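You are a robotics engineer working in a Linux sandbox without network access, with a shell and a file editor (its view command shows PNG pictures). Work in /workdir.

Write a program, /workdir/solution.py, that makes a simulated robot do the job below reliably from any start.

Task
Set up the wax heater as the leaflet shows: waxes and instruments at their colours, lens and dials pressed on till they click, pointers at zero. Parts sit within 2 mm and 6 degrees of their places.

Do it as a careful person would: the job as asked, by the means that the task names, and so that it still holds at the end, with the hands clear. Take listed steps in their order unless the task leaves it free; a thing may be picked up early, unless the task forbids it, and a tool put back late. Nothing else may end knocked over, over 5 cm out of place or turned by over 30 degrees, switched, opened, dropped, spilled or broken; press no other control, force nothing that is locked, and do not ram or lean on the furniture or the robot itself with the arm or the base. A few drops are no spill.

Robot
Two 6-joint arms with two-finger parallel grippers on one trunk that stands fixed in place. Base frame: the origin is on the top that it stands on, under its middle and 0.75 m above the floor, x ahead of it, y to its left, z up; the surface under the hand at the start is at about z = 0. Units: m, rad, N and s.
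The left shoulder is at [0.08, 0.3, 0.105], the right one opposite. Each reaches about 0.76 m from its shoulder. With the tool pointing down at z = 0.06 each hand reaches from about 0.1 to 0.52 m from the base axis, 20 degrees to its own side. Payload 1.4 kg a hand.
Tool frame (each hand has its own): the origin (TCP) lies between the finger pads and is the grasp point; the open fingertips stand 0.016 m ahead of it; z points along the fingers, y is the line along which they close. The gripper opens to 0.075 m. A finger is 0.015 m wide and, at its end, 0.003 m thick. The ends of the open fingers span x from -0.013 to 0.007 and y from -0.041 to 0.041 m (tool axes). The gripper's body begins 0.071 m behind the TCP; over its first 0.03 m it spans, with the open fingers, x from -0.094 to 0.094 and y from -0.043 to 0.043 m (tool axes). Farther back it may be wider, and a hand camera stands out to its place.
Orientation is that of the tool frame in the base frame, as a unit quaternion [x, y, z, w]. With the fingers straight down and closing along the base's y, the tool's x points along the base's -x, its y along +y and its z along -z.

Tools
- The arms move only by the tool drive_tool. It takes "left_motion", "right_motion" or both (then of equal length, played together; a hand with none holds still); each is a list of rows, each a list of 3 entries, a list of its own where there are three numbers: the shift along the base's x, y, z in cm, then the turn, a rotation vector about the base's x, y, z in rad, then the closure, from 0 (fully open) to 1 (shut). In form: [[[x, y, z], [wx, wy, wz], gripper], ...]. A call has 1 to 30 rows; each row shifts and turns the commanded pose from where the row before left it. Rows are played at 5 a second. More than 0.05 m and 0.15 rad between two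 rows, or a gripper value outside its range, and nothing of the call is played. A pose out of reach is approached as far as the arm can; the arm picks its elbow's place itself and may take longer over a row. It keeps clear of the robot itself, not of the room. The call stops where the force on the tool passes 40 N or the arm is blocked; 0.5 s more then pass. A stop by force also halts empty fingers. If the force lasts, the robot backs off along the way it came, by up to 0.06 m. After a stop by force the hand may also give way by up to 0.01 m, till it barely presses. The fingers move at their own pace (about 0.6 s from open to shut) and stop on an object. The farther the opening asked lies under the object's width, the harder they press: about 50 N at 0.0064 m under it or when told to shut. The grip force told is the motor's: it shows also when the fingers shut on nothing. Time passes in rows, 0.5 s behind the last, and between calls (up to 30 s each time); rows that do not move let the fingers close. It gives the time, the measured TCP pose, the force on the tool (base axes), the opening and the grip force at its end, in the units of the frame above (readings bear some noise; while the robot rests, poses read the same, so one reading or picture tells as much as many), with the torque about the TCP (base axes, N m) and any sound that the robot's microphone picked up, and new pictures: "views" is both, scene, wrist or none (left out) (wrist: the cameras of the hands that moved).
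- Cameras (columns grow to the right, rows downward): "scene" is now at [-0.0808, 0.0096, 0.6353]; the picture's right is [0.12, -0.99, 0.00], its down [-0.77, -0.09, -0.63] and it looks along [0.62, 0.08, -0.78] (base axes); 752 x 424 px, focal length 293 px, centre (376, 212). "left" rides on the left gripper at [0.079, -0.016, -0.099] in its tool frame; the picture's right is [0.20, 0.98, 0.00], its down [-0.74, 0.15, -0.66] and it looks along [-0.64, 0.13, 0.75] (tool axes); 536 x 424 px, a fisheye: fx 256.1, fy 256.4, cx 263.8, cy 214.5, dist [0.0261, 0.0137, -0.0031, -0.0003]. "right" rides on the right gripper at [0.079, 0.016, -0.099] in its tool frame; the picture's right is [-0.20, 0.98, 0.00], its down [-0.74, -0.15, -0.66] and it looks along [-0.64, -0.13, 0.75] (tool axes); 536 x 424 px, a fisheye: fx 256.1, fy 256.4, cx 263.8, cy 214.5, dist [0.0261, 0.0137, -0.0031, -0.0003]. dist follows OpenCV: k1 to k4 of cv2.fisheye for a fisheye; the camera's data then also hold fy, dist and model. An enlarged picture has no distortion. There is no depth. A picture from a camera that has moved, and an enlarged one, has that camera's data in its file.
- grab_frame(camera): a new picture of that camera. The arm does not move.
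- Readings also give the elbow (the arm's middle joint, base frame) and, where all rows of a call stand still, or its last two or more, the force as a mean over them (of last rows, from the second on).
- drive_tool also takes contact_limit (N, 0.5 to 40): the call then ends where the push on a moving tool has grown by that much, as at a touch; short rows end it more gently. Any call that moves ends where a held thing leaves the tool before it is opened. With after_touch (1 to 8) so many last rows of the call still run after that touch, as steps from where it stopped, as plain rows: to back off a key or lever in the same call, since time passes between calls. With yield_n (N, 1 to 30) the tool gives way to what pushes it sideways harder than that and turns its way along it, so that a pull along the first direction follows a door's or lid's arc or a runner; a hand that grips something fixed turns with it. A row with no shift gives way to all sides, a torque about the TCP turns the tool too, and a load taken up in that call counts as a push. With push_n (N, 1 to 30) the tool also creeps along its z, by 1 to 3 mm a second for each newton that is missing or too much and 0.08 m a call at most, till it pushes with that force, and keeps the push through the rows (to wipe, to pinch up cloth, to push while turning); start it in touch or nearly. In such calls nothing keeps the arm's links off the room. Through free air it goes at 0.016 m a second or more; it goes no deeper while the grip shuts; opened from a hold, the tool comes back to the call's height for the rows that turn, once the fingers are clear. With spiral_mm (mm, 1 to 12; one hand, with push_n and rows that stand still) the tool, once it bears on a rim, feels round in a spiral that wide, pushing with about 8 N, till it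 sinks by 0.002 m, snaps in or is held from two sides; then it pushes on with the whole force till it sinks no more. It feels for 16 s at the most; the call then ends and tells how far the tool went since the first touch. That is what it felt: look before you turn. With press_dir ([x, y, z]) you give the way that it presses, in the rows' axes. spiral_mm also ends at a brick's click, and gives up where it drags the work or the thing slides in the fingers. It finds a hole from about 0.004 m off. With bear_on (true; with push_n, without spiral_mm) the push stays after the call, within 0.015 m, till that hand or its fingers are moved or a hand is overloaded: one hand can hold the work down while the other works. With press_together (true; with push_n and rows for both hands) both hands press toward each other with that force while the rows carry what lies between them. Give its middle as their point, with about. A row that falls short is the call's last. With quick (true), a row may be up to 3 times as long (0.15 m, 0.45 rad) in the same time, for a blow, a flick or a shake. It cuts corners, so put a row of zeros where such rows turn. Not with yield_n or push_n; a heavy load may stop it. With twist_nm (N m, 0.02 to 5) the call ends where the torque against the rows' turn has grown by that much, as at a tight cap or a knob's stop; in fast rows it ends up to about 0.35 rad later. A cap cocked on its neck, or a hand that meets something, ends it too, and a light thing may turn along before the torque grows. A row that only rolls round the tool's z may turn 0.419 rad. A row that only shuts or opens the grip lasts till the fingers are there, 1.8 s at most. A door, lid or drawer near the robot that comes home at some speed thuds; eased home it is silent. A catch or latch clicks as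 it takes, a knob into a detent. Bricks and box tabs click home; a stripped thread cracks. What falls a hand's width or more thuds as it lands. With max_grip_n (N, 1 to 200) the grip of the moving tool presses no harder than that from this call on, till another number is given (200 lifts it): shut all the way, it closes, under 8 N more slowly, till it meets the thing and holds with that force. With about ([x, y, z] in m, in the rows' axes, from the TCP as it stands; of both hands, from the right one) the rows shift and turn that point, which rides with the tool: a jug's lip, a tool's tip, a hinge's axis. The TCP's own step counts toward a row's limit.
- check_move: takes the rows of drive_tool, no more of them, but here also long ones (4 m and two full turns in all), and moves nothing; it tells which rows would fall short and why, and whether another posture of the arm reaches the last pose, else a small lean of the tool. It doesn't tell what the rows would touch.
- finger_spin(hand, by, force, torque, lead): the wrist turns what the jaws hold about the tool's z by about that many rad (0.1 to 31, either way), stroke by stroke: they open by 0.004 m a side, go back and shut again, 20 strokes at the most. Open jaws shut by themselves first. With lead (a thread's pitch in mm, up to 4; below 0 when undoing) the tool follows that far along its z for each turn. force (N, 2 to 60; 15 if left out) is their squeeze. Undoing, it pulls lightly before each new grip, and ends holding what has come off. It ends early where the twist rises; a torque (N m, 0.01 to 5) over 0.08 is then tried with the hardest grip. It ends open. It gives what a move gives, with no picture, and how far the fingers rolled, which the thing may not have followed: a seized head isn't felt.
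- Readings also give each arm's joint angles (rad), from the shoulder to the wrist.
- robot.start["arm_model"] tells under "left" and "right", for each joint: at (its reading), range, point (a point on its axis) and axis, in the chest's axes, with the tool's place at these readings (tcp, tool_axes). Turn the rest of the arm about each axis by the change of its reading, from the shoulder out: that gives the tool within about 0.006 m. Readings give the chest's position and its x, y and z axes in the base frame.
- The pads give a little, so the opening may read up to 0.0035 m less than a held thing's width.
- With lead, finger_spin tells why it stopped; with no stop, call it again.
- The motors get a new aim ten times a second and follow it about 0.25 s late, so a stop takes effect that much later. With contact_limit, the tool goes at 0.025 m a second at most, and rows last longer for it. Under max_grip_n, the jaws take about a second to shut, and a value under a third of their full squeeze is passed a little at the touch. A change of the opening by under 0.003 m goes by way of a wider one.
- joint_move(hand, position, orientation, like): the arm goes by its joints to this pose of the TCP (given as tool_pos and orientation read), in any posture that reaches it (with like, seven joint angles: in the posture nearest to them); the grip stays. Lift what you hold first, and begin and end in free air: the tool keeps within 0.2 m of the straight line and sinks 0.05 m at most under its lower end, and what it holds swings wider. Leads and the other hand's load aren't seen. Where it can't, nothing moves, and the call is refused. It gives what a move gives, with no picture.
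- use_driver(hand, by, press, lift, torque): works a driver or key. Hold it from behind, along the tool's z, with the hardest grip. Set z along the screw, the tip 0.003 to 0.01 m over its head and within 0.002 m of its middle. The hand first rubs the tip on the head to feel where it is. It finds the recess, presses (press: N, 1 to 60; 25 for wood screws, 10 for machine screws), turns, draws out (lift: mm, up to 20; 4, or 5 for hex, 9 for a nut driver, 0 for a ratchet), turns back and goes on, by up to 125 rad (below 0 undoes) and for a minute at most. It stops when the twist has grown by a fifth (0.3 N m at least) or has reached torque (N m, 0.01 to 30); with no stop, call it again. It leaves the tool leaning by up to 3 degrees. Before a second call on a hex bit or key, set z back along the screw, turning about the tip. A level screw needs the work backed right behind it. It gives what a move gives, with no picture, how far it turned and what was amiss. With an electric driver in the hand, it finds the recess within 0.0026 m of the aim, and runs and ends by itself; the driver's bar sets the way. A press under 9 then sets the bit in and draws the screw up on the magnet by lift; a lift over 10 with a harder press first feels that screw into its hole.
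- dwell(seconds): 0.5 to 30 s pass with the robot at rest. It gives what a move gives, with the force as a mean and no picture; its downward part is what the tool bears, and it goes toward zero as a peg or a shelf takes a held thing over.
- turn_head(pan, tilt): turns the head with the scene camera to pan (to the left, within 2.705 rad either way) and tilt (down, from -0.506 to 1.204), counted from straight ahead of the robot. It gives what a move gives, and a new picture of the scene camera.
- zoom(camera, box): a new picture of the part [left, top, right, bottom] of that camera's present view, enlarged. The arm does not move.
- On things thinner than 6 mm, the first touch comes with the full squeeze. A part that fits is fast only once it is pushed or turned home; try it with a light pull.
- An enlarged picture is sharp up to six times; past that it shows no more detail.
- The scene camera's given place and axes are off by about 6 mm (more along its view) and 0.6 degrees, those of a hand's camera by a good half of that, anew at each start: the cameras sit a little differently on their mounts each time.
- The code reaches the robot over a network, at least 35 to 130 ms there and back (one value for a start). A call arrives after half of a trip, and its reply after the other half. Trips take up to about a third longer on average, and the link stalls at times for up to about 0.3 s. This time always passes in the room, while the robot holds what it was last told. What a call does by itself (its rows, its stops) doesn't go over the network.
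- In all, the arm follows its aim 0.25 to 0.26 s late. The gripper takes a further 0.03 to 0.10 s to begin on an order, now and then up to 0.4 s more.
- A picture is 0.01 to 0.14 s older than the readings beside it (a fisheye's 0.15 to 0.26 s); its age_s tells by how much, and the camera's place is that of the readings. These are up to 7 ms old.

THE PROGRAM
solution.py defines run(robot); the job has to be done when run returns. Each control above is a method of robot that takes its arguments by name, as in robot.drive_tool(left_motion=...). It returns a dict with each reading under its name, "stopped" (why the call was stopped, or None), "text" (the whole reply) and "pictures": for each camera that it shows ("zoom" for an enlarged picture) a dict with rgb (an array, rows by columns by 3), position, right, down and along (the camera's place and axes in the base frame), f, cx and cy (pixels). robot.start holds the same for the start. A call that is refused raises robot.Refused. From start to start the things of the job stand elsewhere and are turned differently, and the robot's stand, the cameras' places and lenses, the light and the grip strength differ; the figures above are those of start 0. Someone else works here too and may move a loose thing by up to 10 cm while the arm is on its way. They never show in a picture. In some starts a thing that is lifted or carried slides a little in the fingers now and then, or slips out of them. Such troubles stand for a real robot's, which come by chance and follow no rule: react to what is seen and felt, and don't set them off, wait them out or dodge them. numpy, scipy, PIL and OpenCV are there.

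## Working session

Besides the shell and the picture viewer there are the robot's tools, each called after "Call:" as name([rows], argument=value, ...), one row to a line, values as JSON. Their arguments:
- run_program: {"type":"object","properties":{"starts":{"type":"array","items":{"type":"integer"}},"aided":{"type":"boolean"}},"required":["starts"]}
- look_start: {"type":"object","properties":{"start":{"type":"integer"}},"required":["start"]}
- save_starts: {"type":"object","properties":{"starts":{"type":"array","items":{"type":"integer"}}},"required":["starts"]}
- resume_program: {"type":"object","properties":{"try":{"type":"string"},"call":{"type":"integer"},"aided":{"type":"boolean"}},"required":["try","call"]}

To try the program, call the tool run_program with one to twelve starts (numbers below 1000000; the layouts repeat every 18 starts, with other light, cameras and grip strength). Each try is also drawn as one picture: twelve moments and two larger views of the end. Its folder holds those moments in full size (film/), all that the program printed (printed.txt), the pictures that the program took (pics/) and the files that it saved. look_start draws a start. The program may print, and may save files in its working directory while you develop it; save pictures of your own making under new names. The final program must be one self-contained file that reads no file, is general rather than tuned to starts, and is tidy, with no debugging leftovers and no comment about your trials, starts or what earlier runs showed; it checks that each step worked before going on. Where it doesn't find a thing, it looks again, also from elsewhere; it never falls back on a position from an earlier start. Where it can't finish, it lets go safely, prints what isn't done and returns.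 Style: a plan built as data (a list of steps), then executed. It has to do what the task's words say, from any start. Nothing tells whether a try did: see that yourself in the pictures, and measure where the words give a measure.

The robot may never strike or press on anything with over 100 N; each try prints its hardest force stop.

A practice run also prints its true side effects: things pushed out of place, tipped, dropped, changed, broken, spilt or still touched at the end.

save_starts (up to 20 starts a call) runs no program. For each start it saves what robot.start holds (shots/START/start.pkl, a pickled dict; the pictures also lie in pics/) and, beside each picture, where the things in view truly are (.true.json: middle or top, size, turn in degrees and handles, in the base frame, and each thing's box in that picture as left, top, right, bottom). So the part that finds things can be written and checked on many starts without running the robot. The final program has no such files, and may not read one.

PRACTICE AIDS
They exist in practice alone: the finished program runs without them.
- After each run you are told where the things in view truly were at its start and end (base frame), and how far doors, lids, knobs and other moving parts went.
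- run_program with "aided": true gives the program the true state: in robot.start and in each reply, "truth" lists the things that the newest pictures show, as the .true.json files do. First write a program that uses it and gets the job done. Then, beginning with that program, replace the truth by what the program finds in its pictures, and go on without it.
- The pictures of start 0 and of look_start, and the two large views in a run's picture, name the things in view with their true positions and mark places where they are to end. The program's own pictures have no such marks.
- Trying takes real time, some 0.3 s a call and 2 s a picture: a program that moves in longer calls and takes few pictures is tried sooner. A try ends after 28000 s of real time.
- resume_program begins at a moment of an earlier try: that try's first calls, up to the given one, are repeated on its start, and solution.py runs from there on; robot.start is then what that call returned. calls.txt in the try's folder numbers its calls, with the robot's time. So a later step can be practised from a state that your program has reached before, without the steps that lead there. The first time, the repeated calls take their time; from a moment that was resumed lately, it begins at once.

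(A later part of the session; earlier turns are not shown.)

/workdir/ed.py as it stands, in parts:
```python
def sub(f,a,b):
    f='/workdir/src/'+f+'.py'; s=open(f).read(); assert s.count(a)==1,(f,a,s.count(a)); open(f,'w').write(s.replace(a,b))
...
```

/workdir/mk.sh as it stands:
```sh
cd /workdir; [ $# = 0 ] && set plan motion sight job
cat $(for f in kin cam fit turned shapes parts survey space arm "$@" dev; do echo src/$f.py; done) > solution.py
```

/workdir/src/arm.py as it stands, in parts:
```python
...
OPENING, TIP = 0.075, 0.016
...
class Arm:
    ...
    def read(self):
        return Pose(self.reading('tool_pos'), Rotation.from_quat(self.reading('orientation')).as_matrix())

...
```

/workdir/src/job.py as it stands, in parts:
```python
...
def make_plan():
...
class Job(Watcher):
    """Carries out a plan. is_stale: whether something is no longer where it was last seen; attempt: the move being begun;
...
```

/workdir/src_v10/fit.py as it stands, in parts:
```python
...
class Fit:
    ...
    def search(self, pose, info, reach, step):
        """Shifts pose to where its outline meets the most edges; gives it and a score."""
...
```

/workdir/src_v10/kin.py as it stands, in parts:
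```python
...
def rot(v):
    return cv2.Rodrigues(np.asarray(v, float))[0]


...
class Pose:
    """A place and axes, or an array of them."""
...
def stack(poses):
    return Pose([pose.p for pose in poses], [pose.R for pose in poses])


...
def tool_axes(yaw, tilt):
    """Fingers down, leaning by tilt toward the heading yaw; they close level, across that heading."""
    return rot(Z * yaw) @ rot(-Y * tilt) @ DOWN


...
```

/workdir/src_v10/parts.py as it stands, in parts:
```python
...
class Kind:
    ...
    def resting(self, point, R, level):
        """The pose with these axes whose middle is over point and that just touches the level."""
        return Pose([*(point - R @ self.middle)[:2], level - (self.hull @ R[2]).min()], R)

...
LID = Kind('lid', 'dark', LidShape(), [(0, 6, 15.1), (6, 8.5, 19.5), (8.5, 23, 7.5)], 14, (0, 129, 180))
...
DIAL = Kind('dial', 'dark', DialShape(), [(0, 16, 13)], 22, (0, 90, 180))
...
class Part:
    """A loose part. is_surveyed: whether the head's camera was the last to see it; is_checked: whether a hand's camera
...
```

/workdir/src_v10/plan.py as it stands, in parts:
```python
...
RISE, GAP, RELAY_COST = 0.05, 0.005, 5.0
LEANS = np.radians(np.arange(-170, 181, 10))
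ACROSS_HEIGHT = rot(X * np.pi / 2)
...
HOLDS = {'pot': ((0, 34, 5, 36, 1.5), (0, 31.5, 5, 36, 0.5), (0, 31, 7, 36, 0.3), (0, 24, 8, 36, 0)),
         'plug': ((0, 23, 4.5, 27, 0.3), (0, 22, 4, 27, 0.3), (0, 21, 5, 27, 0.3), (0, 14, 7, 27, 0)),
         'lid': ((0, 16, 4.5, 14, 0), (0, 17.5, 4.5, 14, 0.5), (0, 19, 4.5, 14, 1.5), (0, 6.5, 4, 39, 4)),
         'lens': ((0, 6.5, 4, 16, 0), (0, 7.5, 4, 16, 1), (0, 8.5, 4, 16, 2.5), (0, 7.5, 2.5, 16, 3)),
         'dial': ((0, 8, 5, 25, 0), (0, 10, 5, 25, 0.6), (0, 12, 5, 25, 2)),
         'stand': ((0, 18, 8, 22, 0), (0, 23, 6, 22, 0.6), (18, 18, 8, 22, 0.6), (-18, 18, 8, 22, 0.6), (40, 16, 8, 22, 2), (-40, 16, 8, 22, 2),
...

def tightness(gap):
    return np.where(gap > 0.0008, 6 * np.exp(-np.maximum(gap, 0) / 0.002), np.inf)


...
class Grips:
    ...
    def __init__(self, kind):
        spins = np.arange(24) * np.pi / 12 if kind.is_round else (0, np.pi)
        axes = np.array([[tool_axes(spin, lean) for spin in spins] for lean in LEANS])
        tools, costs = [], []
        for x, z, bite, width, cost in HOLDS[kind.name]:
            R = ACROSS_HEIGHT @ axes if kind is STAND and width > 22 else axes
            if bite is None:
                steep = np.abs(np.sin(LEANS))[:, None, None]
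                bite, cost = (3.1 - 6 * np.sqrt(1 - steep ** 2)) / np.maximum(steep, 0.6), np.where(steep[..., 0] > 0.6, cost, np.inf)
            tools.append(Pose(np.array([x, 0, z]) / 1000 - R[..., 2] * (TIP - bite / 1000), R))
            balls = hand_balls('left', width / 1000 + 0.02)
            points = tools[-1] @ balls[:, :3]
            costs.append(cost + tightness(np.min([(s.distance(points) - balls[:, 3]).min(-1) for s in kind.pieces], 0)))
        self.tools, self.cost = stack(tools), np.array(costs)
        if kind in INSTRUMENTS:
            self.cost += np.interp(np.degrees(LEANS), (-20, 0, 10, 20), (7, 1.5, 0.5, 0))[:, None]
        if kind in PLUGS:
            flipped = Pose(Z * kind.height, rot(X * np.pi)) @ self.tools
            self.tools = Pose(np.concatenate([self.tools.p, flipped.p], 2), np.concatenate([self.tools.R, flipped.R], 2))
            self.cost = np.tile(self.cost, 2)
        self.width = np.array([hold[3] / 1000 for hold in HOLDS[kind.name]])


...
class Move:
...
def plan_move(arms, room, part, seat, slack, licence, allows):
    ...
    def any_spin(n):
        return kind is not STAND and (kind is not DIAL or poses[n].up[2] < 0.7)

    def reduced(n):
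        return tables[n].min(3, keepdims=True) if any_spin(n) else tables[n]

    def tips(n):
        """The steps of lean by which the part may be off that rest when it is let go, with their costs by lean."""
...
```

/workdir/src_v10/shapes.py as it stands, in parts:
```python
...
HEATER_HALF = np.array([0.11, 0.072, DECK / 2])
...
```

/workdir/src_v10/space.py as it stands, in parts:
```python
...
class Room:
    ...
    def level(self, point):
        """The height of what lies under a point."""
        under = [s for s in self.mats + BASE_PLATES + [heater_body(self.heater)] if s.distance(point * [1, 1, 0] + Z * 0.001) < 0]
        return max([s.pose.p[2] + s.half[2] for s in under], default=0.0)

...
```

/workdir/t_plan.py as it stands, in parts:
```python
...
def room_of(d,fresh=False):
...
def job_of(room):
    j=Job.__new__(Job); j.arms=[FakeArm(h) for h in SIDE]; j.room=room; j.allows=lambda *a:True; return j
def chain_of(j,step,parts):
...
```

```bash
cd /workdir && cat src/parts.py src/kin.py | head -190; cat show.py | head -40
```

```text
# ---------------------------------------------------------------- the parts
MAT, WAX_DEPTH = 0.008, 0.008


class Kind:
    """What is known of a kind of part. Its origin is the middle of its underside; sizes are in mm.
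    bulk: stacked pieces (from, to, half length[, half width]); blot: the size of its patch of colour;
    rests: the turns about y, in degrees, in which it can lie."""

    def __init__(self, name, colour, shape, bulk, blot, rests, whole=None):
        self.name, self.colour, self.shape, self.whole = name, colour, shape, whole or shape
        self.blot, self.rests = blot / 1000, rests
        self.pieces = [Solid(Pose(Z * (a + b) / 2000), np.array([r[0], r[-1], (b - a) / 2]) / 1000, len(r) == 1)
                       for a, b, *r in bulk]
        self.hull = np.vstack([piece.corners() for piece in self.pieces])
        self.height = self.hull[:, 2].max()
        self.middle = Z * self.height * (0.65 if name == 'lid' else 0.5)
        self.radius = np.linalg.norm(self.hull - self.middle, axis=1).max()
        self.is_round = self.pieces[0].is_round

    def solids(self, pose):
        return [Solid(pose @ piece.pose, piece.half, piece.is_round) for piece in self.pieces]

    def resting(self, point, R, level):
        """The pose with these axes whose middle is over point and that just touches the level."""
        return Pose([*(point - R @ self.middle)[:2], level - (self.hull @ R[2]).min()], R)

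    def seen_resting(self, eye, point, R, level):
        """The same, with its middle on the line from an eye through point."""
        height = (self.resting(point, R, level) @ self.middle)[2]
        return self.resting(eye + (point - eye) * (height - eye[2]) / (point[2] - eye[2]), R, level)

    def settled(self, R):
        """The axes nearest to R in which the part lies flat."""
        ups = [np.array([np.sin(a), 0, np.cos(a)]) for a in np.radians(self.rests)]
        if self.is_round:
            ups = [rot(Z * np.arctan2(R[2, 1], R[2, 0])) @ up for up in ups]
        else:
            ups += [Y, -Y]
        up = R @ max(ups, key=lambda up: up @ R[2])
        return rot(np.cross(up, Z) / np.sinc(np.arccos(min(up[2], 1)) / np.pi)) @ R

    def attitudes(self, upright):
        """The ways in which it may stand, upright or nearly so, or else lie."""
        turns = [rot(Z * a) for a in np.arange(12 if self.is_round else 24) * np.pi / (6 if self.is_round else 12)]
        if not self.is_round:
            return turns if upright else [R @ rot(np.array(v) * np.pi / 2) for v in (X, Y, -Y, 2 * X) for R in turns]
        if upright:
            return [np.eye(3)] + [R @ rot(Y * 0.36) @ R.T for R in turns[::2] if self.name != 'instrument']
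        if self.name == 'instrument':
            turns += [R @ rot(Z * np.pi / 12) for R in turns]
        return [R @ rot(Y * np.radians(a)) for a in self.rests[1:] for R in turns[:1 if a == 180 else None]]


def instrument(colour, is_whole):
    """Its outline: the whole of it, or the part of the handle that shows above a holder."""
    low, steel = (MARKED, PLAIN) if is_whole else (SKIP, SKIP)
    return Turned([(0, 0, SKIP, 0), (3.5, 0, low, 0), (4.5, 1, low, 0), (4.5, 26, MARKED, 0), (4.5, 71.5, MARKED, 0), (2.7, 78, MARKED, 0),
                   (1.2, 78.01, steel, 0), (1.2, 90, SKIP, 0), (1.4, 106.2, steel, 0), (1.2, 107.1, steel, 0), (0, 107.1, SKIP, 0)],
                  hue_tone(CHROMA[colour], 3 if is_whole else 0.8), 0.0008)


POT = Kind('pot', 'steel', Turned([(0, 0, PLAIN, 0), (16.5, 0, PLAIN, 0), (18, 1.6, CREASE, 0), (18, 38, PLAIN, 2), (16.45, 38, CREASE, 2),
                                   (15.5, 37, SKIP, 1), (15.5, 2, SKIP, 0), (0, 2, SKIP, 0)]), [(0, 38, 18)], 30, (0, 90, 180))
PLUGS = [Kind('plug', c, Turned([(0, 0, MARKED, 0), (12, 0, MARKED, 1), (13.5, 1.5, MARKED, 1), (13.5, 24.5, MARKED, 1),
                                 (12, 26, MARKED, 1), (0, 26, SKIP, 0)], hue_tone(CHROMA[c])), [(0, 26, 13.5)], 24, (0, 90)) for c in WAXES]
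LID = Kind('lid', 'dark', LidShape(), [(0, 6, 15.1), (6, 8.5, 19.5), (8.5, 23, 7.5)], 14, (0, 129, 180))
LENS = Kind('lens', 'amber', Turned([(0, 6, SKIP, 0), (4.7, 6, SKIP, 0), (4.7, 1.1, PLAIN, 1), (5.8, 0, CREASE, 2), (7.83, 0, MARKED, 1)]
                                    + [(7.83 * np.cos(a), 9.6 + 4.2 * np.sin(a), MARKED, 0) for a in np.linspace(0, np.pi / 2, 7)],
                                    hue_tone(CHROMA['amber'], 5), 0.0007, 0.0002), [(0, 11.5, 8), (11.5, 14, 3)], 14, (0, 90, 157, 180))
DIAL = Kind('dial', 'dark', DialShape(), [(0, 16, 13)], 22, (0, 90, 180))
STAND = Kind('stand', 'dark', StandShape(), [(0, 30, 54, 11)], 30, (0, 90, 180, 270))
INSTRUMENTS = [Kind('instrument', c, instrument(c, False), [(0, 108, 4.5)], 10, (0, 90), instrument(c, True)) for c in HANDLES]
STOCK = {STAND: 1, **{k: 1 for k in PLUGS + INSTRUMENTS}, LENS: 1, DIAL: 2, LID: 4, POT: 4}


class Part:
    """A loose part. is_surveyed: whether the head's camera was the last to see it; is_checked: whether a hand's camera
    has seen it close up; failures: moves that did not lift it."""

    def __init__(self, kind, pose, score=1.0):
        self.kind, self.pose, self.score = kind, pose, score
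        self.is_surveyed, self.is_checked, self.failures = False, False, []

    @property
    def middle(self):
        return self.pose @ self.kind.middle

    def solids(self):
        return self.kind.solids(self.pose)
import copy
import functools

import cv2
import numpy as np
from scipy.spatial.transform import Rotation

# ---------------------------------------------------------------- geometry
X, Y, Z = np.eye(3)
DOWN = np.diag([-1.0, 1.0, -1.0])
SIDE = {'left': 1.0, 'right': -1.0}
LOW = np.array([-2.583, -1.536, 0.55, -1.536, 0.035, -2.059])
HIGH = np.array([3.019, 2.059, 3.054, 1.536, 3.107, 2.059])
SHOULDER_R, SHOULDER_Z, UPPER, FORE, WRIST = 0.02, 0.105, 0.264, (0.245, 0.06), 0.074
TOOL = np.array([0.044, 0.0, 0.1663])
HINGES = np.array([np.cross(np.eye(3), axis) for axis in (Z, Y, Y, Y, X, Z)])


def rot(v):
    return cv2.Rodrigues(np.asarray(v, float))[0]


def rotvec(R):
    return Rotation.from_matrix(R).as_rotvec()


def unit(v):
    return np.asarray(v, float) / np.linalg.norm(v)


class Pose:
    """A place and axes, or an array of them."""

    def __init__(self, p, R=np.eye(3)):
        self.p, self.R = np.array(p, float), np.array(R, float)

    def __matmul__(self, other):
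        if isinstance(other, Pose):
            return Pose((self.R @ other.p[..., None])[..., 0] + self.p, self.R @ other.R)
        return np.asarray(other, float) @ np.swapaxes(self.R, -1, -2) + (self.p if self.p.ndim == 1 else self.p[..., None, :])

    def __getitem__(self, index):
        return Pose(self.p[index], self.R[index])

    @property
    def inv(self):
        return Pose(-self.R.T @ self.p, self.R.T)

    @property
    def up(self):
        return self.R[..., 2]

    def moved(self, shift, turn=(0, 0, 0)):
        return Pose(self.p + shift, rot(turn) @ self.R)

    def minus(self, other):
        return np.concatenate([self.p - other.p, rotvec(self.R @ other.R.T)])


def stack(poses):
    return Pose([pose.p for pose in poses], [pose.R for pose in poses])


class Solid:
    """A box about its pose's origin or, if round, an upright cylinder."""

    def __init__(self, pose, half, is_round=False):
        self.pose, self.half, self.is_round = pose, np.array(half, float), is_round

    def distance(self, points):
        x, y, z = (np.abs(points @ axis - self.pose.p @ axis) for axis in self.pose.R.T)
        d = [np.hypot(x, y) - self.half[0]] if self.is_round else [x - self.half[0], y - self.half[1]]
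        d = np.array(d + [z - self.half[2]])
        return np.sqrt((np.maximum(d, 0) ** 2).sum(0)) + np.minimum(d.max(0), 0)

    def hides(self, points, eye, grow=0.0):
        """Whether the solid lies between each point and the eye."""
        p, d, half = (points - self.pose.p) @ self.pose.R, (eye - points) @ self.pose.R + 1e-12, self.half + grow
        a, b = (-half - p) / d, (half - p) / d
        if self.is_round:
            dd, pd, pp = ((u[..., :2] * v[..., :2]).sum(-1, keepdims=True) for u, v in ((d, d), (p, d), (p, p)))
            root = np.sqrt(np.maximum(pd * pd - dd * (pp - half[0] ** 2), 0))
            a[..., :2], b[..., :2] = (-pd - root) / dd, (root - pd) / dd
        return np.maximum(np.minimum(a, b).max(-1), 0) < np.minimum(np.maximum(a, b).min(-1), 1)

    def corners(self):
        if self.is_round:
            a = np.arange(16) * np.pi / 8
            ring = [(x, y, z) for x, y in zip(np.cos(a), np.sin(a)) for z in (-1, 1)]
        else:
            ring = [(x, y, z) for x in (-1, 1) for y in (-1, 1) for z in (-1, 1)]
        return self.pose @ (ring * self.half)


def foot(hand):
    return np.array([0.06, 0.3 * SIDE[hand], 0.0])


# usage: py.py show.py DIR COLS SCALE call... : zoom pictures of these calls with the kept fit drawn (suffix r = raw)
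from lib import *
d=sys.argv[1] if '/' in sys.argv[1] else 'runs/'+sys.argv[1]
log=load(d,False); K=kept(d); ims=[]
for a in sys.argv[4:]:
    n=int(a.rstrip('r')); pic=dict(list(log[n][2]['pictures'].values())[0]); pic['rgb']=cv2.imread(pic['file'])[:,:,::-1].copy()
    v=View(pic); im=v.rgb[:,:,::-1].copy()
    for k in K:
        if k[0]==n and k[1] in('locate','hold','inspect','fit') and not a.endswith('r'):
            kind=list(STOCK)[k[3]] if k[3]>=0 else None; v.p,v.R=k[5].p,k[5].R
            pose={'locate':lambda:k[4],'fit':lambda:k[4],'hold':lambda:k[6]@k[4],'inspect':lambda:k[6]}[k[1]]()
            im=draw(Fit(v,HeaterShape() if kind is None else kind.whole if k[1]=='hold' else kind.shape),pose,1,im)
    if im.shape[1]!=536 or im.shape[0]!=536: im=cv2.resize(im,(536,536*im.shape[0]//im.shape[1])); im=np.pad(im,((0,536-im.shape[0]),(0,0),(0,0)))
    cv2.putText(im,a,(5,30),0,1,(0,0,255),2); ims.append(im)
tile(ims,int(sys.argv[2]),'/tmp/t.png',float(sys.argv[3]))
```

```bash
cd /workdir && awk '/STEP pot in the red/{f=1} /STEP pot in the green/{f=0} f' runs/033_start130/out.txt | grep -v -E "settle|down|heater|seated|  mat" | cut -c1-170 | head -70; python3 py.py show.py runs/033_start130 3 0.9 234 249r 264r
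```

```text
[71] STEP pot in the red well 140
[73]  move left 1.87 last [237.6 262.3   8.8] 36 [0, 0]
[77]   locate pot 0.76 [-0.6  0.3 -0.6] 1 True
[83]   gripped 35 20
[86] TROUBLE stopped in row 12 (left hand): the held thing left the tool; the commanded pose is now the measured one
[86] STEP pot in the red well 164
[87] TROUBLE the pot is not in the hand
[87] STEP pot in the red well 166
[95] overlook [315.4  14.9   0. ]
[95] survey [315.4  14.9   0. ] stan:0.88(528,-274,1.0) inst:0.97(407,-261,1.0) inst:0.97(407,-331,1.0) inst:0.97(407,-191,1.0) lens:0.95(47,-152,1.0) plug:0.92(513,356,1
[97] sweep [380. 220.  10.] pot:0.56(308,140,-0.0)
[99]   locate pot 0.566 [-0.7  2.   0. ] 0.0139 True
[99] STEP pot in the red well 215
[99]  move left 2.15 last [429.2 420.3   0.8] 36 [7, 10]
[102]   locate pot 0.851 [-6.  -3.2  8.2] 1 True
[104]   locate pot 0.87 [ 0.1 -2.   0.9] 1 True
[108]   gripped 35 19.6
[111]   hold 0.877 [-0.9 -0.1 -0.2 -0.8 -4.   0.1] 35
[125] STEP pot in the pink well 256
[126]  move left 2.24 last [110.4 440.1  -0. ] 36 [0, 0]
[130]   locate pot 0.00494 [-8.2  3.9 -4.4] 1 True
[133]   locate pot 0.0182 [19.8 20.4  1.3] 1 True
[133] TROUBLE no pot where it was seen
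[133] STEP pot in the pink well 269
[142] overlook [314.6  14.8   0. ]
[142] survey [314.6  14.8   0. ] stan:0.88(528,-274,1.0) inst:0.97(407,-261,1.0) inst:0.97(407,-191,1.0) inst:0.97(407,-331,1.0) lens:0.95(47,-152,1.0) plug:0.93(513,356,
[142] STEP pot in the pink well 276
[144]  move left 2.1 last [160.3 489.7   0.7] 36 [0, 0]
[148]   locate pot 0.852 [ 1.1  4.5 -0.5] 1 True
[155]   gripped 35 18.6
[159]   hold 0.902 [-0.4  0.  -0.4 -3.7 -2.2 -0. ] 35
[171] STEP pot in the blue well 346
[171]  move left 5.58 last [448.4 289.4   6.2] 36 [27, 29]
[174]   locate pot 0.836 [ 1.3  0.9 -1.4] 0.947 False
[177]   gripped 35 21.3
[181]   hold 0.895 [ 0.1 -0.7  1.4 17.6 -2.4 10.2] 35
[192]   hold 0.926 [ 0.1 -0.6  1.2 15.5 -3.7  9. ] 34.8
[203]   hold 0.922 [ 0.1 -0.6  1.2 14.6 -4.1  8.5] 34.8
[212]   hold 0.927 [ 0.1 -0.5  1.2 13.4 -3.8  7.8] 34.8
[220]   hold 0.926 [ 0.1 -0.5  1.2 13.1 -4.   7.7] 34.8Traceback (most recent call last):
  File "/workdir/py.py", line 1, in <module>
    import sys; sys.path.insert(0,"/workdir"); exec(open(sys.argv[1]).read())
                                               ~~~~^^^^^^^^^^^^^^^^^^^^^^^^^^
  File "<string>", line 4, in <module>
  File "/workdir/load.py", line 3, in load
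    log=pickle.load(open(d+'/log.pkl','rb'))
                    ~~~~^^^^^^^^^^^^^^^^^^^
FileNotFoundError: [Errno 2] No such file or directory: 'runs/show.py/log.pkl'
```

View /tmp/t.png

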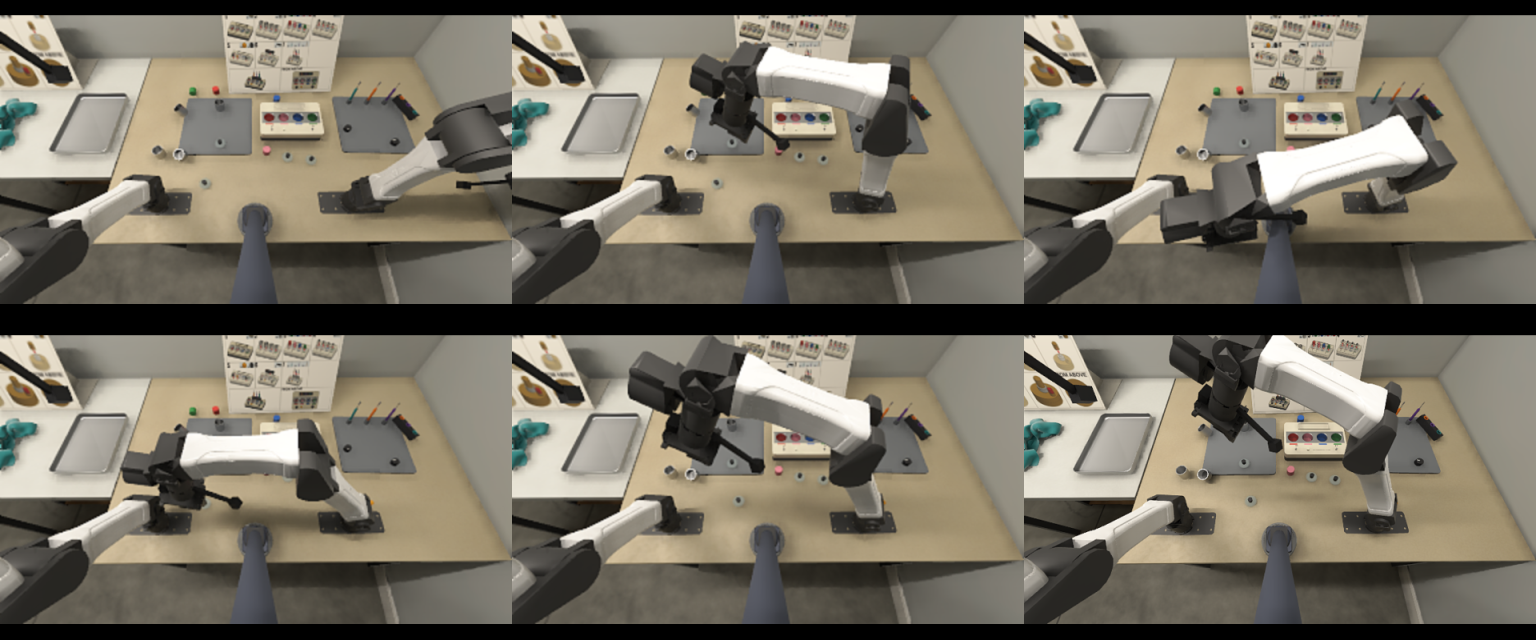

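```bash
cd /workdir && python3 show.py runs/033_start130 3 0.9 234 249r 264r
```

```text
(no output)
```

View /tmp/t.png

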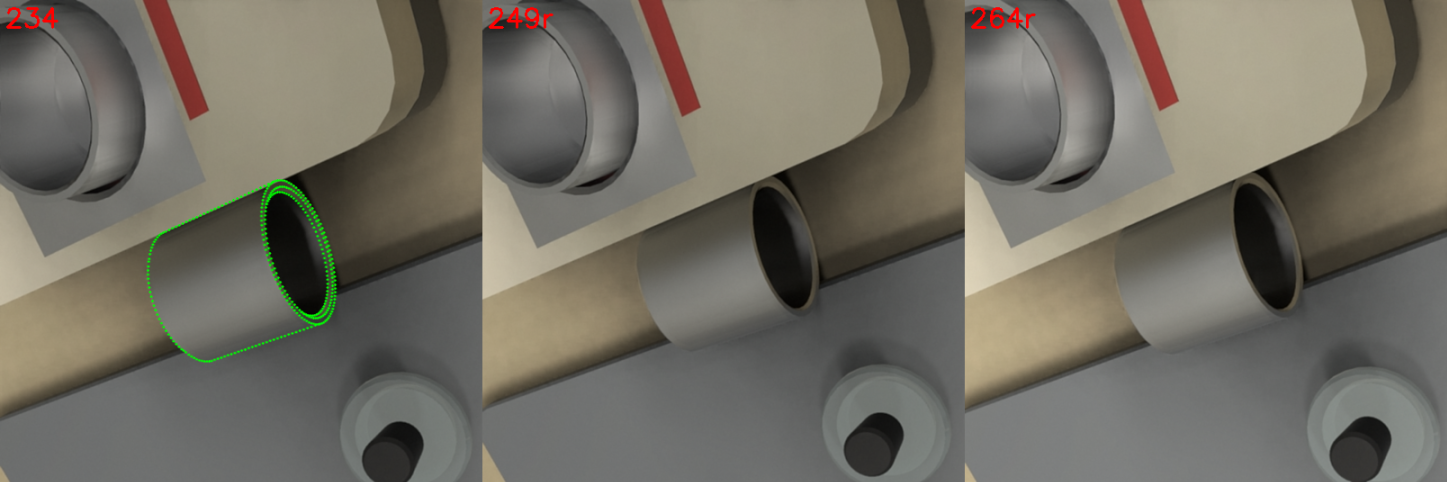

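```bash
cd /workdir && python3 - <<'E'
import glob,re
n=0
for d in sorted(sum([glob.glob('runs/%s_start*'%b) for b in ('015','016','017','019','024','031','033')],[])):
    L=open(d+'/out.txt').read().split('\n'); n+=1
    step=None;out=[];grip=None
    for l in L:
        m=re.search(r'STEP (.*) [\d.]+$',l)
        if m: step=m.group(1)
        if 'gripped' in l: grip=l.split('gripped')[1]
        if 'TROUBLE' in l and ('left the tool' in l): out.append((l.split()[0],step,grip))
    if out: print(d,out)
print(n)
E
sed -n 105,154p src/kin.py; cat t_plan.py | head -40; cat replay.py | head -30
```

```text
runs/015_start11 [('[490]', 'right dial at zero', ' 24.1 50.1')]
runs/016_start8 [('[253]', 'green wax in its pot', ' 25.6 17.7')]
runs/017_start35 [('[75]', 'pot in the pink well', ' 34.9 17.9')]
runs/024_start101 [('[113]', 'pot in the blue well', ' 35.1 18.4'), ('[546]', 'stand in its frame', ' 21.8 18.9')]
runs/024_start105 [('[140]', 'pot in the green well', ' 35.4 17.3')]
runs/031_start110 [('[497]', 'stand in its frame', ' 21.7 20.8')]
runs/033_start130 [('[86]', 'pot in the red well', ' 35 20')]
62
    """Shoulder, elbow, wrist, wrist centre, TCP and tool axes for six joint angles, or for rows of them."""
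    s = SIDE[hand]
    angles = ((q - np.array([0, 0, 1, 1, 1, 0]) * np.pi / 2) * [-s, 1, 1, 1, s, s])[..., None, None]
    turns = np.moveaxis(np.eye(3) + np.sin(angles) * HINGES + (1 - np.cos(angles)) * (HINGES @ HINGES), -3, 0)
    R = turns[0]
    shoulder = foot(hand) + R @ [SHOULDER_R, 0, SHOULDER_Z]
    R = R @ turns[1]
    elbow = shoulder + R[..., 2] * UPPER
    R = R @ turns[2]
    wrist = elbow + R @ [FORE[0], 0, FORE[1]]
    R = R @ turns[3]
    centre = wrist - R[..., 2] * WRIST
    R = R @ turns[4] @ turns[5] @ DOWN
    return shoulder, elbow, wrist, centre, centre + R @ TOOL, R


def fk(hand, q):
    return Pose(*chain(hand, q)[4:])


def ik(hand, pose):
    """Joint angles of the elbow-up posture; not numbers out of reach."""
    s = SIDE[hand]
    x, y, z = np.moveaxis(pose.p - pose.R @ TOOL - foot(hand), -1, 0)
    az = np.arctan2(y, x)
    first, second, high = np.moveaxis(pose.R * DOWN.diagonal(), (-2, -1), (0, 1))
    out, across = first * np.cos(az) + second * np.sin(az), second * np.cos(az) - first * np.sin(az)
    pitch = np.arctan2(out[2], high[2])
    roll = np.arctan2(-across[2], np.hypot(out[2], high[2]))
    ahead = out * np.cos(pitch) - high * np.sin(pitch)
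    r = np.hypot(x, y) - SHOULDER_R + WRIST * np.sin(pitch)
    h = z - SHOULDER_Z + WRIST * np.cos(pitch)
    fore = np.hypot(*FORE)
    c = (r * r + h * h - UPPER ** 2 - fore ** 2) / (2 * UPPER * fore)
    bend = np.arccos(np.where(np.abs(c) < 1, c, np.nan))
    q1 = np.arctan2(r, h) - np.arctan2(fore * np.sin(bend), UPPER + fore * c)
    q2 = bend + np.arctan2(FORE[1], FORE[0])
    return np.stack([-s * az, q1, q2, pitch + np.pi - q1 - q2, s * roll + np.pi / 2, s * np.arctan2(-ahead[1], ahead[0])], -1)


def joint_margin(q):
    return np.nan_to_num(np.minimum(q - LOW, HIGH - q).min(-1), nan=-1.0)


def heading_of(R):
    return np.arctan2(R[1, 0], R[0, 0])


def flat(pose, level=0.0):
    return Pose([*pose.p[:2], level], rot(Z * heading_of(pose.R)))
# offline planning on a run's survey tiles: t_plan.py RUNDIR...
from lib import *
import time,pickle
class FakeArm:
    def __init__(s,h): s.hand=h; s.zero=np.zeros(6); s.base=Pose(Z*0); s.mount=Pose([0.079,0,-0.099])
    solve=Arm.solve
def room_of(d,fresh=False):
    d='runs/'+d; f='/tmp/room_%s.pkl'%d[5:]; ks=list(STOCK)
    log=load(d,False); i=[n for n,l in enumerate(log) if l[0]=='turn_head'][0]; r=log[i][2]; tiles=[]
    for a,k,q in log[i+1:i+7]:
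        p=dict(q['pictures']['zoom']); p['rgb']=cv2.imread(p['file'])[:,:,::-1].copy(); tiles.append(View(p))
    v=stitch(tiles,900); arms=[b for h in SIDE for b in bones(h,np.delete(r[h+'_joint angles'],2))]
    room=Room(); chart_room(v,room,arms); room.view=v
    if fresh or not os.path.exists(f): pickle.dump([(ks.index(p.kind),p.pose.p,p.pose.R,p.score) for p in find_loose(v,room,STOCK,arms,0.001,(0.36,0),(0.38,0.9),False)],open(f,'wb'))
    room.loose=[Part(ks[k],Pose(p,R),s) for k,p,R,s in pickle.load(open(f,'rb'))]
    room.holders=[Solid(Pose([*p.pose.p[:2],MAT]),(0.009,0.009,0.018),True) for p in room.loose if p.kind in INSTRUMENTS]
    return room
lean=lambda T:int(np.degrees(np.arccos(min(1,-T.up[2]))))
def job_of(room):
    j=Job.__new__(Job); j.arms=[FakeArm(h) for h in SIDE]; j.room=room; j.allows=lambda *a:True; return j
def chain_of(j,step,parts):
    o=step.kind.name[:4]; kind=step.kind; room=j.room
    for hop in range(5):
        m=j.choose(step,parts)
        if m is None: return o+' NONE'+str(parts[0].pose.p.round(2)),parts[0],99
        parts=[m.part]; worst=m.cost if hop==0 else worst
        o+=' %s%.0f(%d,%d%s)'%(m.arm.hand[0],m.cost,lean(m.tool),lean(m.goal@m.hold.inv),' skew%d'%np.degrees(np.arccos(min(1,(m.hold@m.grasp).R[1,1]))) if m.span>0.05 else '')
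        if m.is_last: return o,m.part,worst
        m.part.pose=kind.resting(m.goal@kind.middle,kind.settled(m.goal.R),room.level(m.goal@kind.middle))
    return o+' LOOP',m.part,99
if __name__=='__main__':
  for d in sys.argv[2:]:
    room=room_of(d); j=job_of(room); out=[]; t0=time.time()
    for step in make_plan():
        c=[q for q in room.loose if q.kind is step.kind]
        if c:
            o,part,worst=chain_of(j,step,c); room.loose.remove(part); out+=[o]*int(worst>6)
        else: out.append('missing '+step.kind.name)
        room.done.append(step)
    print(d,'%.0fs'%(time.time()-t0),'; '.join(out),flush=True)
# replay.py RUN [last]: replays the run's own program on its log; dumps the arguments of find_loose / locate
import sys,os,pickle,types,copy,cv2,numpy as np
from load import load
run=sys.argv[1]; last=int(sys.argv[2]) if len(sys.argv)>2 else 10**6
d='/workdir/runs/'+run; out='/workdir/dump/'+run; os.makedirs(out,exist_ok=True); os.chdir(out)
log=load(d,False)
def full(r):
    r=dict(r); r['pictures']={c:dict(p,rgb=cv2.imread(p['file'])[:,:,::-1].copy()) for c,p in r['pictures'].items()}; return r
class Robot:
    class Refused(Exception): pass
    n=0; start=full(log[0][2])
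    def __getattr__(s,name):
        def call(**kw):
            Robot.n+=1
            if Robot.n>min(last,len(log)-1): sys.exit()
            a,k,r=log[Robot.n]
            if a!=name: print('diverged',Robot.n,a,name); sys.exit()
            return full(r)
        return call
m=types.ModuleType('sol'); sys.modules['sol']=m
exec(compile(open(d+'/solution.py').read(),'sol','exec'),m.__dict__)
class P(pickle.Pickler):
    def persistent_id(s,o):
        if isinstance(o,m.Kind): return ('kind',list(m.STOCK).index(o))
        if isinstance(o,(m.Move,m.Arm)): return ('none',0)
def dump(tag,view,*a):
    v=copy.copy(view); v.blurs={}; v.rgb=cv2.imencode('.png',v.rgb)[1] if v.rgb.shape[1]>1000 else list(log[Robot.n][2]['pictures'].values())[0]['file']
    P(open('%04d_%s.pkl'%(Robot.n,tag),'wb')).dump((v,*a))
fl=m.find_loose
def find_loose(view,room,*a):
```

```bash
cd /workdir && cp -r src src_v11 && sed -n 150,160p src/kin.py && cat > /tmp/e.py <<'E'
from ed import *
sub('plan', '''

def tightness(gap):''', '''# A round part that lies along a wall is taken by its two ends: how far past its axis the fingertips go, in mm.
END_HOLDS = {'pot': 0, 'plug': 2, 'lens': 3.5, 'dial': 3}


def tightness(gap):''')
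sub('plan', '''        self.tools, self.cost = stack(tools), np.array(costs)
''', '''        widths = [hold[3] / 1000 for hold in HOLDS[kind.name]]
        for flip in (0, np.pi)[:2 * (kind.name in END_HOLDS)]:
            R = np.array([[rot(Z * spin) @ ACROSS_HEIGHT @ tool_axes(flip, 0) for spin in spins]] * len(LEANS))
            tools.append(Pose(kind.middle - R[..., 2] * (TIP - END_HOLDS[kind.name] / 1000), R))
            costs.append(np.where(LEANS == 0, 4, np.inf)[:, None] * np.ones(len(spins)))
            widths.append(kind.height)
        self.tools, self.cost, self.width = stack(tools), np.array(costs), np.array(widths)
''')
sub('plan', '''        self.width = np.array([hold[3] / 1000 for hold in HOLDS[kind.name]])
''', '')
E
PYTHONPATH=. python3 /tmp/e.py; cat lib.py | head -20; cat > t_wall.py <<'E'
# parts lying against the heater's wall: t_wall.py N RUNDIR...
exec(open('/workdir/t_plan.py').read().split("if __name__")[0])
rng=np.random.default_rng(0); plan=make_plan()
for d in sys.argv[3:]:
    room=room_of(d); j=job_of(room); loose=list(room.loose)
    for k in [int(c) for c in sys.argv[2].split(',')]:
        step=plan[k]; kind=step.kind; room.done=plan[:k]
        rest=list(loose)
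        for s in plan[:k+1]:
            c=[q for q in rest if q.kind is s.kind]
            if c: rest.remove(c[0])
        out=[]
        for side in range(4):
            R0=room.heater.R@rot(Z*side*np.pi/2); half=HEATER_HALF[[0,1] if side%2==0 else [1,0]]
            lie=(rot(Y*np.pi/2) if kind.is_round else np.eye(3))
            if kind is LID: lie=rot(Y*np.radians(129))
            R=R0@rot(Z*np.pi/2*rng.choice([-1,1]))@lie
            r=-((kind.hull-kind.middle)@R.T@R0[:,0]).min()
            p=room.heater.p+R0@[half[0]+r,rng.uniform(-.5,.5)*half[1],0]
            part=Part(kind,kind.resting(p,R,room.level(p)))
            room.loose=[q for q in rest if np.linalg.norm(q.middle-p)>kind.radius+q.kind.radius*.8]+[part]
            t=time.time(); o,_,w=chain_of(j,step,[part]); out.append(o[4:]+' %.0fs'%(time.time()-t))
        print(d,kind.name,' |'.join(out),flush=True)
E
timeout 560 python3 py.py t_wall.py 1,5,12,13 033_start130 033_start133
```

```text
    return np.arctan2(R[1, 0], R[0, 0])


def flat(pose, level=0.0):
    return Pose([*pose.p[:2], level], rot(Z * heading_of(pose.R)))
import sys,os
sys.path.insert(0,'/workdir')
from load import load
from tile import tile
for f in 'kin cam fit turned shapes parts survey space arm plan motion sight job'.split():
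    if os.path.exists(f'/workdir/src/{f}.py'): exec(compile(open(f'/workdir/src/{f}.py').read(),f'/workdir/src/{f}.py','exec'))
np.set_printoptions(precision=4,suppress=True,linewidth=170)
def draw(fit,pose=None,scale=1,im=None,col=(0,255,0),rad=6):
    if im is None: im=cv2.resize(fit.view.rgb[:,:,::-1],None,fx=scale,fy=scale,interpolation=cv2.INTER_CUBIC).copy()
    P,u,n,t=fit.lay(pose or fit.pose,2000)
    for a in u: cv2.circle(im,tuple(np.round(((a+.5)*scale-.5)*8).astype(int)),rad,col,-1,cv2.LINE_AA,3)
    return im
def pano(d):
    log=load(d if '/' in str(d) else f'/workdir/runs/008_start{d}')
    return stitch([View(r['pictures']['zoom']) for a,k,r in log if a=='zoom' and k['camera']=='scene'][:6],900),log
def say(*a): pass
def keep(*a): pass
def kept(d):
    import pickle
    def un(x):
033_start130 pot r17(30,0) l6(50,40) 3s |r17(15,0) l6(50,40) 3s |l16(15,0) l7(50,40) 3s |l16(15,0) l7(50,40) 3s
033_start130 plug  r20(15,0) r8(50,40) 10s | l25(14,0 skew14) l8(50,40) 16s | l19(14,0) l8(50,40) 11s | r18(0,0) r8(50,40) 16s
033_start130 lens  r28(45,0) l11(50,40) 12s | NONE[0.4  0.03 0.01] 5s | l27(14,0) l12(50,40) 15s | l27(15,0) l12(50,40) 13s
033_start130 dial  r18(45,0) r12(10,10) r12(0,0) r12(0,0) r12(0,0) LOOP 58s | r20(0,0) r12(0,0) l9(50,40) 21s | l17(15,0) l7(50,40) 7s | l17(15,0) l7(50,40) 7s
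033_start133 pot r18(30,14) r7(50,40) 2s |r17(0,14) r7(50,40) 2s |r18(14,14) r7(50,40) 2s |r17(0,14) r7(50,40) 2s
033_start133 plug  r21(30,0) r9(40,50) 14s | r18(14,0) r8(50,40) 8s | NONE[ 0.46 -0.28  0.01] 6s | r18(0,0) r8(50,40) 7s
033_start133 lens  NONE[ 0.22 -0.27  0.01] 5s | r28(14,0) r12(50,40) 10s | NONE[ 0.46 -0.27  0.01] 4s | r27(14,0) r12(50,40) 10s
033_start133 dial  r23(44,0) r13(0,0) r13(0,0) r13(0,0) r13(0,0) LOOP 59s | r17(14,0) r13(0,0) r13(0,0) r13(0,0) r13(0,0) LOOP 48s | NONE[ 0.46 -0.28  0.01] 7s | r17(0,0) r13(0,0) r13(0,0) r13(0,0) r13(0,0) LOOP 97s
```

```bash
cd /workdir && diff src_v11/plan.py src/plan.py; grep -n "def tool_axes" -A6 src/*.py
```

```text
18a19,20
> # A round part that lies along a wall is taken by its two ends: how far past its axis the fingertips go, in mm.
> END_HOLDS = {'pot': 0, 'plug': 2, 'lens': 3.5, 'dial': 3}
52c54,60
<         self.tools, self.cost = stack(tools), np.array(costs)
---
>         widths = [hold[3] / 1000 for hold in HOLDS[kind.name]]
>         for flip in (0, np.pi)[:2 * (kind.name in END_HOLDS)]:
>             R = np.array([[rot(Z * spin) @ ACROSS_HEIGHT @ tool_axes(flip, 0) for spin in spins]] * len(LEANS))
>             tools.append(Pose(kind.middle - R[..., 2] * (TIP - END_HOLDS[kind.name] / 1000), R))
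>             costs.append(np.where(LEANS == 0, 4, np.inf)[:, None] * np.ones(len(spins)))
>             widths.append(kind.height)
>         self.tools, self.cost, self.width = stack(tools), np.array(costs), np.array(widths)
59d66
<         self.width = np.array([hold[3] / 1000 for hold in HOLDS[kind.name]])
src/kin.py:99:def tool_axes(yaw, tilt):
src/kin.py-100-    """Fingers down, leaning by tilt toward the heading yaw; they close level, across that heading."""
src/kin.py-101-    return rot(Z * yaw) @ rot(-Y * tilt) @ DOWN
src/kin.py-102-
src/kin.py-103-
src/kin.py-104-def chain(hand, q):
src/kin.py-105-    """Shoulder, elbow, wrist, wrist centre, TCP and tool axes for six joint angles, or for rows of them."""
```

```bash
cd /workdir && cat > /tmp/e.py <<'E'
from ed import *
sub('plan', '''    def reduced(n):
        return tables[n].min(3, keepdims=True) if any_spin(n) else tables[n]
''', '''    def reduced(n):
        """The efforts at a rest, at the best spin where that is free. A dial on its side has yet to have its pointer set."""
        return tables[n].min(3, keepdims=True) + 0.6 * RELAY_COST * (kind is DIAL) if any_spin(n) else tables[n]
''')
E
PYTHONPATH=. python3 /tmp/e.py; cat src/dev.py; sed -n 84,90p runs/033_start130/calls.txt; timeout 250 python3 py.py t_wall.py 13 033_start130 033_start133
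```

```text
# ---- development logging (not part of the final program)
import pickle, time as _time, resource
CAP = 1100
class Logged:
    def __init__(s, robot):
        s._r = robot; s.start = robot.start; s.Refused = robot.Refused; s.log = [('start', {}, s._strip(robot.start))]; s.n = 0
    def _strip(s, r):
        o = {k: v for k, v in r.items() if k != 'pictures'}
        o['pictures'] = {c: {k: v for k, v in p.items() if k != 'rgb'} for c, p in (r.get('pictures') or {}).items()}
        return o
    def __getattr__(s, name):
        def call(**kw):
            s.n += 1
            if s.n > CAP: raise SystemError('call cap')
            try:
                r = getattr(s._r, name)(**kw)
            except s.Refused as e:
                s.log.append((name, kw, {'refused': str(e), 'pictures': {}})); raise
            s.log.append((name, kw, s._strip(r)))
            return r
        return call
    def dump(s):
        pickle.dump(s.log, open('log.pkl', 'wb'))
np.set_printoptions(precision=1,suppress=True,linewidth=200,legacy='1.25')
_OUT=open('out.txt','w'); _KEPT=[]; _LOG=[None]
def say(*a): print('[%d]'%_LOG[0].n,*['%.3g'%x if isinstance(x,(float,np.floating)) else x for x in a],file=_OUT,flush=True)
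def _plain(x):
    if isinstance(x,Pose): return ('Pose',x.p,x.R)
    return tuple(_plain(y) for y in x) if isinstance(x,(list,tuple)) else x
def keep(*a): _KEPT.append((_LOG[0].n,)+_plain(a))
def _dev(go):
    def run(robot):
        robot=_LOG[0]=Logged(robot); t=_time.process_time()
        try: go(robot)
        except Exception:
            import traceback; say(traceback.format_exc())
        finally:
            say('cpu',_time.process_time()-t,'MB',resource.getrusage(0).ru_maxrss//1000); robot.dump(); pickle.dump(_KEPT,open('kept.pkl','wb'))
    return run
run=_dev(run)
84 160.9 s drive_tool
85 161.1 s check_move
86 164.1 s drive_tool
87 166.3 s drive_tool
88 170.6 s drive_tool
89 171.7 s turn_head
90 171.8 s zoom
033_start130 dial  r23(30,0) l13(50,30) l2(0,0) 32s | r25(0,0) l9(50,40) 13s | l23(15,0) l7(50,40) 15s | l22(15,0) l7(50,40) 15s
033_start133 dial  NONE[ 0.22 -0.25  0.01] 7s | r22(14,0) r13(50,30) r2(0,0) 22s | NONE[ 0.47 -0.25  0.01] 7s | r23(0,0) l13(50,30) r2(0,0) 33s
```

```bash
cd /workdir && cat > src/resumed.py <<'E'

# ---- development only: a short plan, begun in the middle of an earlier try
_full_plan, _run = make_plan, run
def make_plan():
    return _full_plan()[:1]
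_choose = Job.choose
def choose(self, step, parts):
    return _choose(self, step, [min(parts, key=lambda p: np.linalg.norm(p.middle - self.room.heater.p))])
Job.choose = choose
def run(robot):
    robot.start['pictures'] = {c: robot.grab_frame(camera=c)['pictures'][c] for c in ('left', 'right')}
    _run(robot)
E
sh mk.sh plan motion sight job resumed && python3 -c "import solution"
```

```text
(no output)
```

Call:
resume_program(try="033_start130", call=88)

```text
start 130: the program ran to its end; ended at 431 s after 147 calls; force stops 0; side effects: none; picture: runs/034_start130/film.png
truly, at the start (base frame, m): wax heater middle [0.315, 0.015, 0.028], turned -90.0 degrees; steel wax pot middle [0.423, 0.416, 0.027], turned -90.0 degrees; red wax plug middle [0.511, 0.356, 0.013], turned -12.0 degrees; clear pot lid middle [0.189, 0.368, 0.02], turned -33.0 degrees; steel wax pot middle [0.455, 0.291, 0.023], turned 82.0 degrees; pink wax plug middle [0.334, 0.342, 0.021], turned -53.0 degrees; clear pot lid middle [0.211, 0.196, 0.02], turned -29.0 degrees; steel wax pot middle [0.112, 0.436, 0.019], turned -12.0 degrees; blue wax plug middle [0.425, -0.015, 0.013], turned 120.0 degrees; clear pot lid middle [0.493, 0.468, 0.012], turned 115.0 degrees; steel wax pot middle [0.237, 0.263, 0.027], turned -9.0 degrees; green wax plug middle [0.197, 0.04, 0.013], turned 46.0 degrees; clear pot lid middle [0.282, 0.185, 0.02], turned 94.0 degrees; instrument stand middle [0.525, -0.273, 0.015], turned -95.0 degrees; orange waxing instrument middle [0.405, -0.26, 0.062], turned -90.0 degrees; purple waxing instrument middle [0.405, -0.33, 0.062], turned -90.0 degrees
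truly, at the end (base frame, m): wax heater middle [0.315, 0.015, 0.028], turned -90.0 degrees; steel wax pot middle [0.423, 0.416, 0.027], turned -90.0 degrees; red wax plug middle [0.511, 0.356, 0.013], turned -12.0 degrees; clear pot lid middle [0.19, 0.368, 0.02], turned -33.0 degrees; steel wax pot middle [0.318, 0.092, 0.043], turned 66.0 degrees; pink wax plug middle [0.334, 0.342, 0.021], turned -53.0 degrees; clear pot lid middle [0.232, 0.219, 0.02], turned -33.0 degrees; steel wax pot middle [0.112, 0.436, 0.019], turned -12.0 degrees; blue wax plug middle [0.425, -0.015, 0.013], turned 120.0 degrees; clear pot lid middle [0.493, 0.468, 0.012], turned 115.0 degrees; steel wax pot middle [0.392, 0.335, 0.026], turned 29.0 degrees; green wax plug middle [0.197, 0.04, 0.013], turned 46.0 degrees; clear pot lid middle [0.279, 0.2, 0.02], turned 106.0 degrees; instrument stand middle [0.525, -0.273, 0.015], turned -95.0 degrees; orange waxing instrument middle [0.405, -0.26, 0.062], turned -90.0 degrees; purple waxing instrument middle [0.405, -0.33, 0.062], turned -90.0 degrees
The wax heater is set up.
```

```bash
cd /workdir && cut -c1-190 runs/034_start130/out.txt | grep -v -E "fingers|heater|  mat" | tail -48; grep -c leant runs/034_start130/out.txt
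```

```text
[52] overlook [315.4  14.9   0. ]
[55] sweep [100. 400.  10.] pot:0.71(112,438,1.0)
[60] sweep [ 100. -400.   10.] 
[63] sweep [400. -20.  10.] 
[66] sweep [  60. -220.   10.] 
[70] sweep [ 60. 220.  10.] pot:0.58(193,172,-0.2)
[72]   locate pot 0.396 [ 0.1 -1.6  6.2] -0.0623 True
[75] sweep [360. 160.  10.] pot:0.67(307,144,-0.0)
[75] STEP pot in the red well 306
[75]  move left 16.5 relay [288.  143.5  15.1] 38 [15, 0]
[78]   locate pot 0.596 [-0.3 -0.1 -1.7] -0.0194 True
[80]   settle [ 3.3 -0.1 -1.9]
[81]   settle [ 2.9 -0.1 -1. ]
[82]   settle [ 0.5 -1.2 -0.8]
[83]   settle [-0.3 -0.5  0.1]
[84]   gripped 37.5 20.4
[88]   hold 0.609 [ -0.2  -0.2  -1.6  -2.1 150.1  12.4] 37.5
[92] STEP pot in the red well 341
[98]  move left 8.42 last [254.6 290.4  25.8] 36 [51, 40]
[102]   locate pot 0.634 [ 0.8 -0.6  1.6] 0.0101 True
[102]  move left 12.2 relay [224.6 272.7  26. ] 36 [0, 0]
[105]   locate pot 0.776 [-1.8 -1.9  0.3] -0.00142 True
[107]   settle [ 1.5 -0.  -0.7]
[108]   settle [ 1.  -0.2 -0.4]
[109]   settle [ 0.6 -0.2  0.1]
[110]   gripped 35.5 20
[113]   hold 0.827 [ 0.5 -0.1 -1.1 -0.  -0.5  1.6] 35.5
[117] STEP pot in the red well 378
[117]  move left 5.78 last [448.  289.3   6.5] 36 [18, 30]
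[120]   locate pot 0.772 [ 2.6  0.2 -0.1] 0.965 False
[122]   settle [ 0.4 -1.4 -0.6]
[123]   settle [ 1.3  0.9 -0.1]
[124]   settle [ 1.1 -0.  -0.7]
[125]   settle [-0.2  0.9  1.4]
[126]   gripped 35 20
[129]   hold 0.76 [ 2.  -0.1 -2.1  2.4  5.2 -1.4] 35
[131]   settle [ 1.8 -0.9  0.6]
[132]   settle [ 0.9 -2.3  0.8]
[133]   settle [-0.7  0.1 -0.3]
[135]   settle [1.2 0.  0.8]
[136]   settle [-0.3 -0.1  0.1]
[136]   down [ 0.2  0.1 24.9  2.2  1.8  0.4] [-0.5, -0.3, -1.5] 
[137]   down [ 0.6 -0.4 19.4 -2.1 -3.2 -0.2] [-1.2, 1.0, 5.9] 
[138]   down [ 0.7 -0.1 -1.  -4.2 -6.5  2. ] [-0.7, 1.0, 6.0] 
[143]   seated pot in the red well 0.737 0.784 0.383 [-0.4 -0.2 -0. ]
[143] STEP None 422
[146]   seated pot in the red well 0.778 0.792 0.842 [0.1 0.3 0. ]
[147] cpu 48.6 MB 348
0
```

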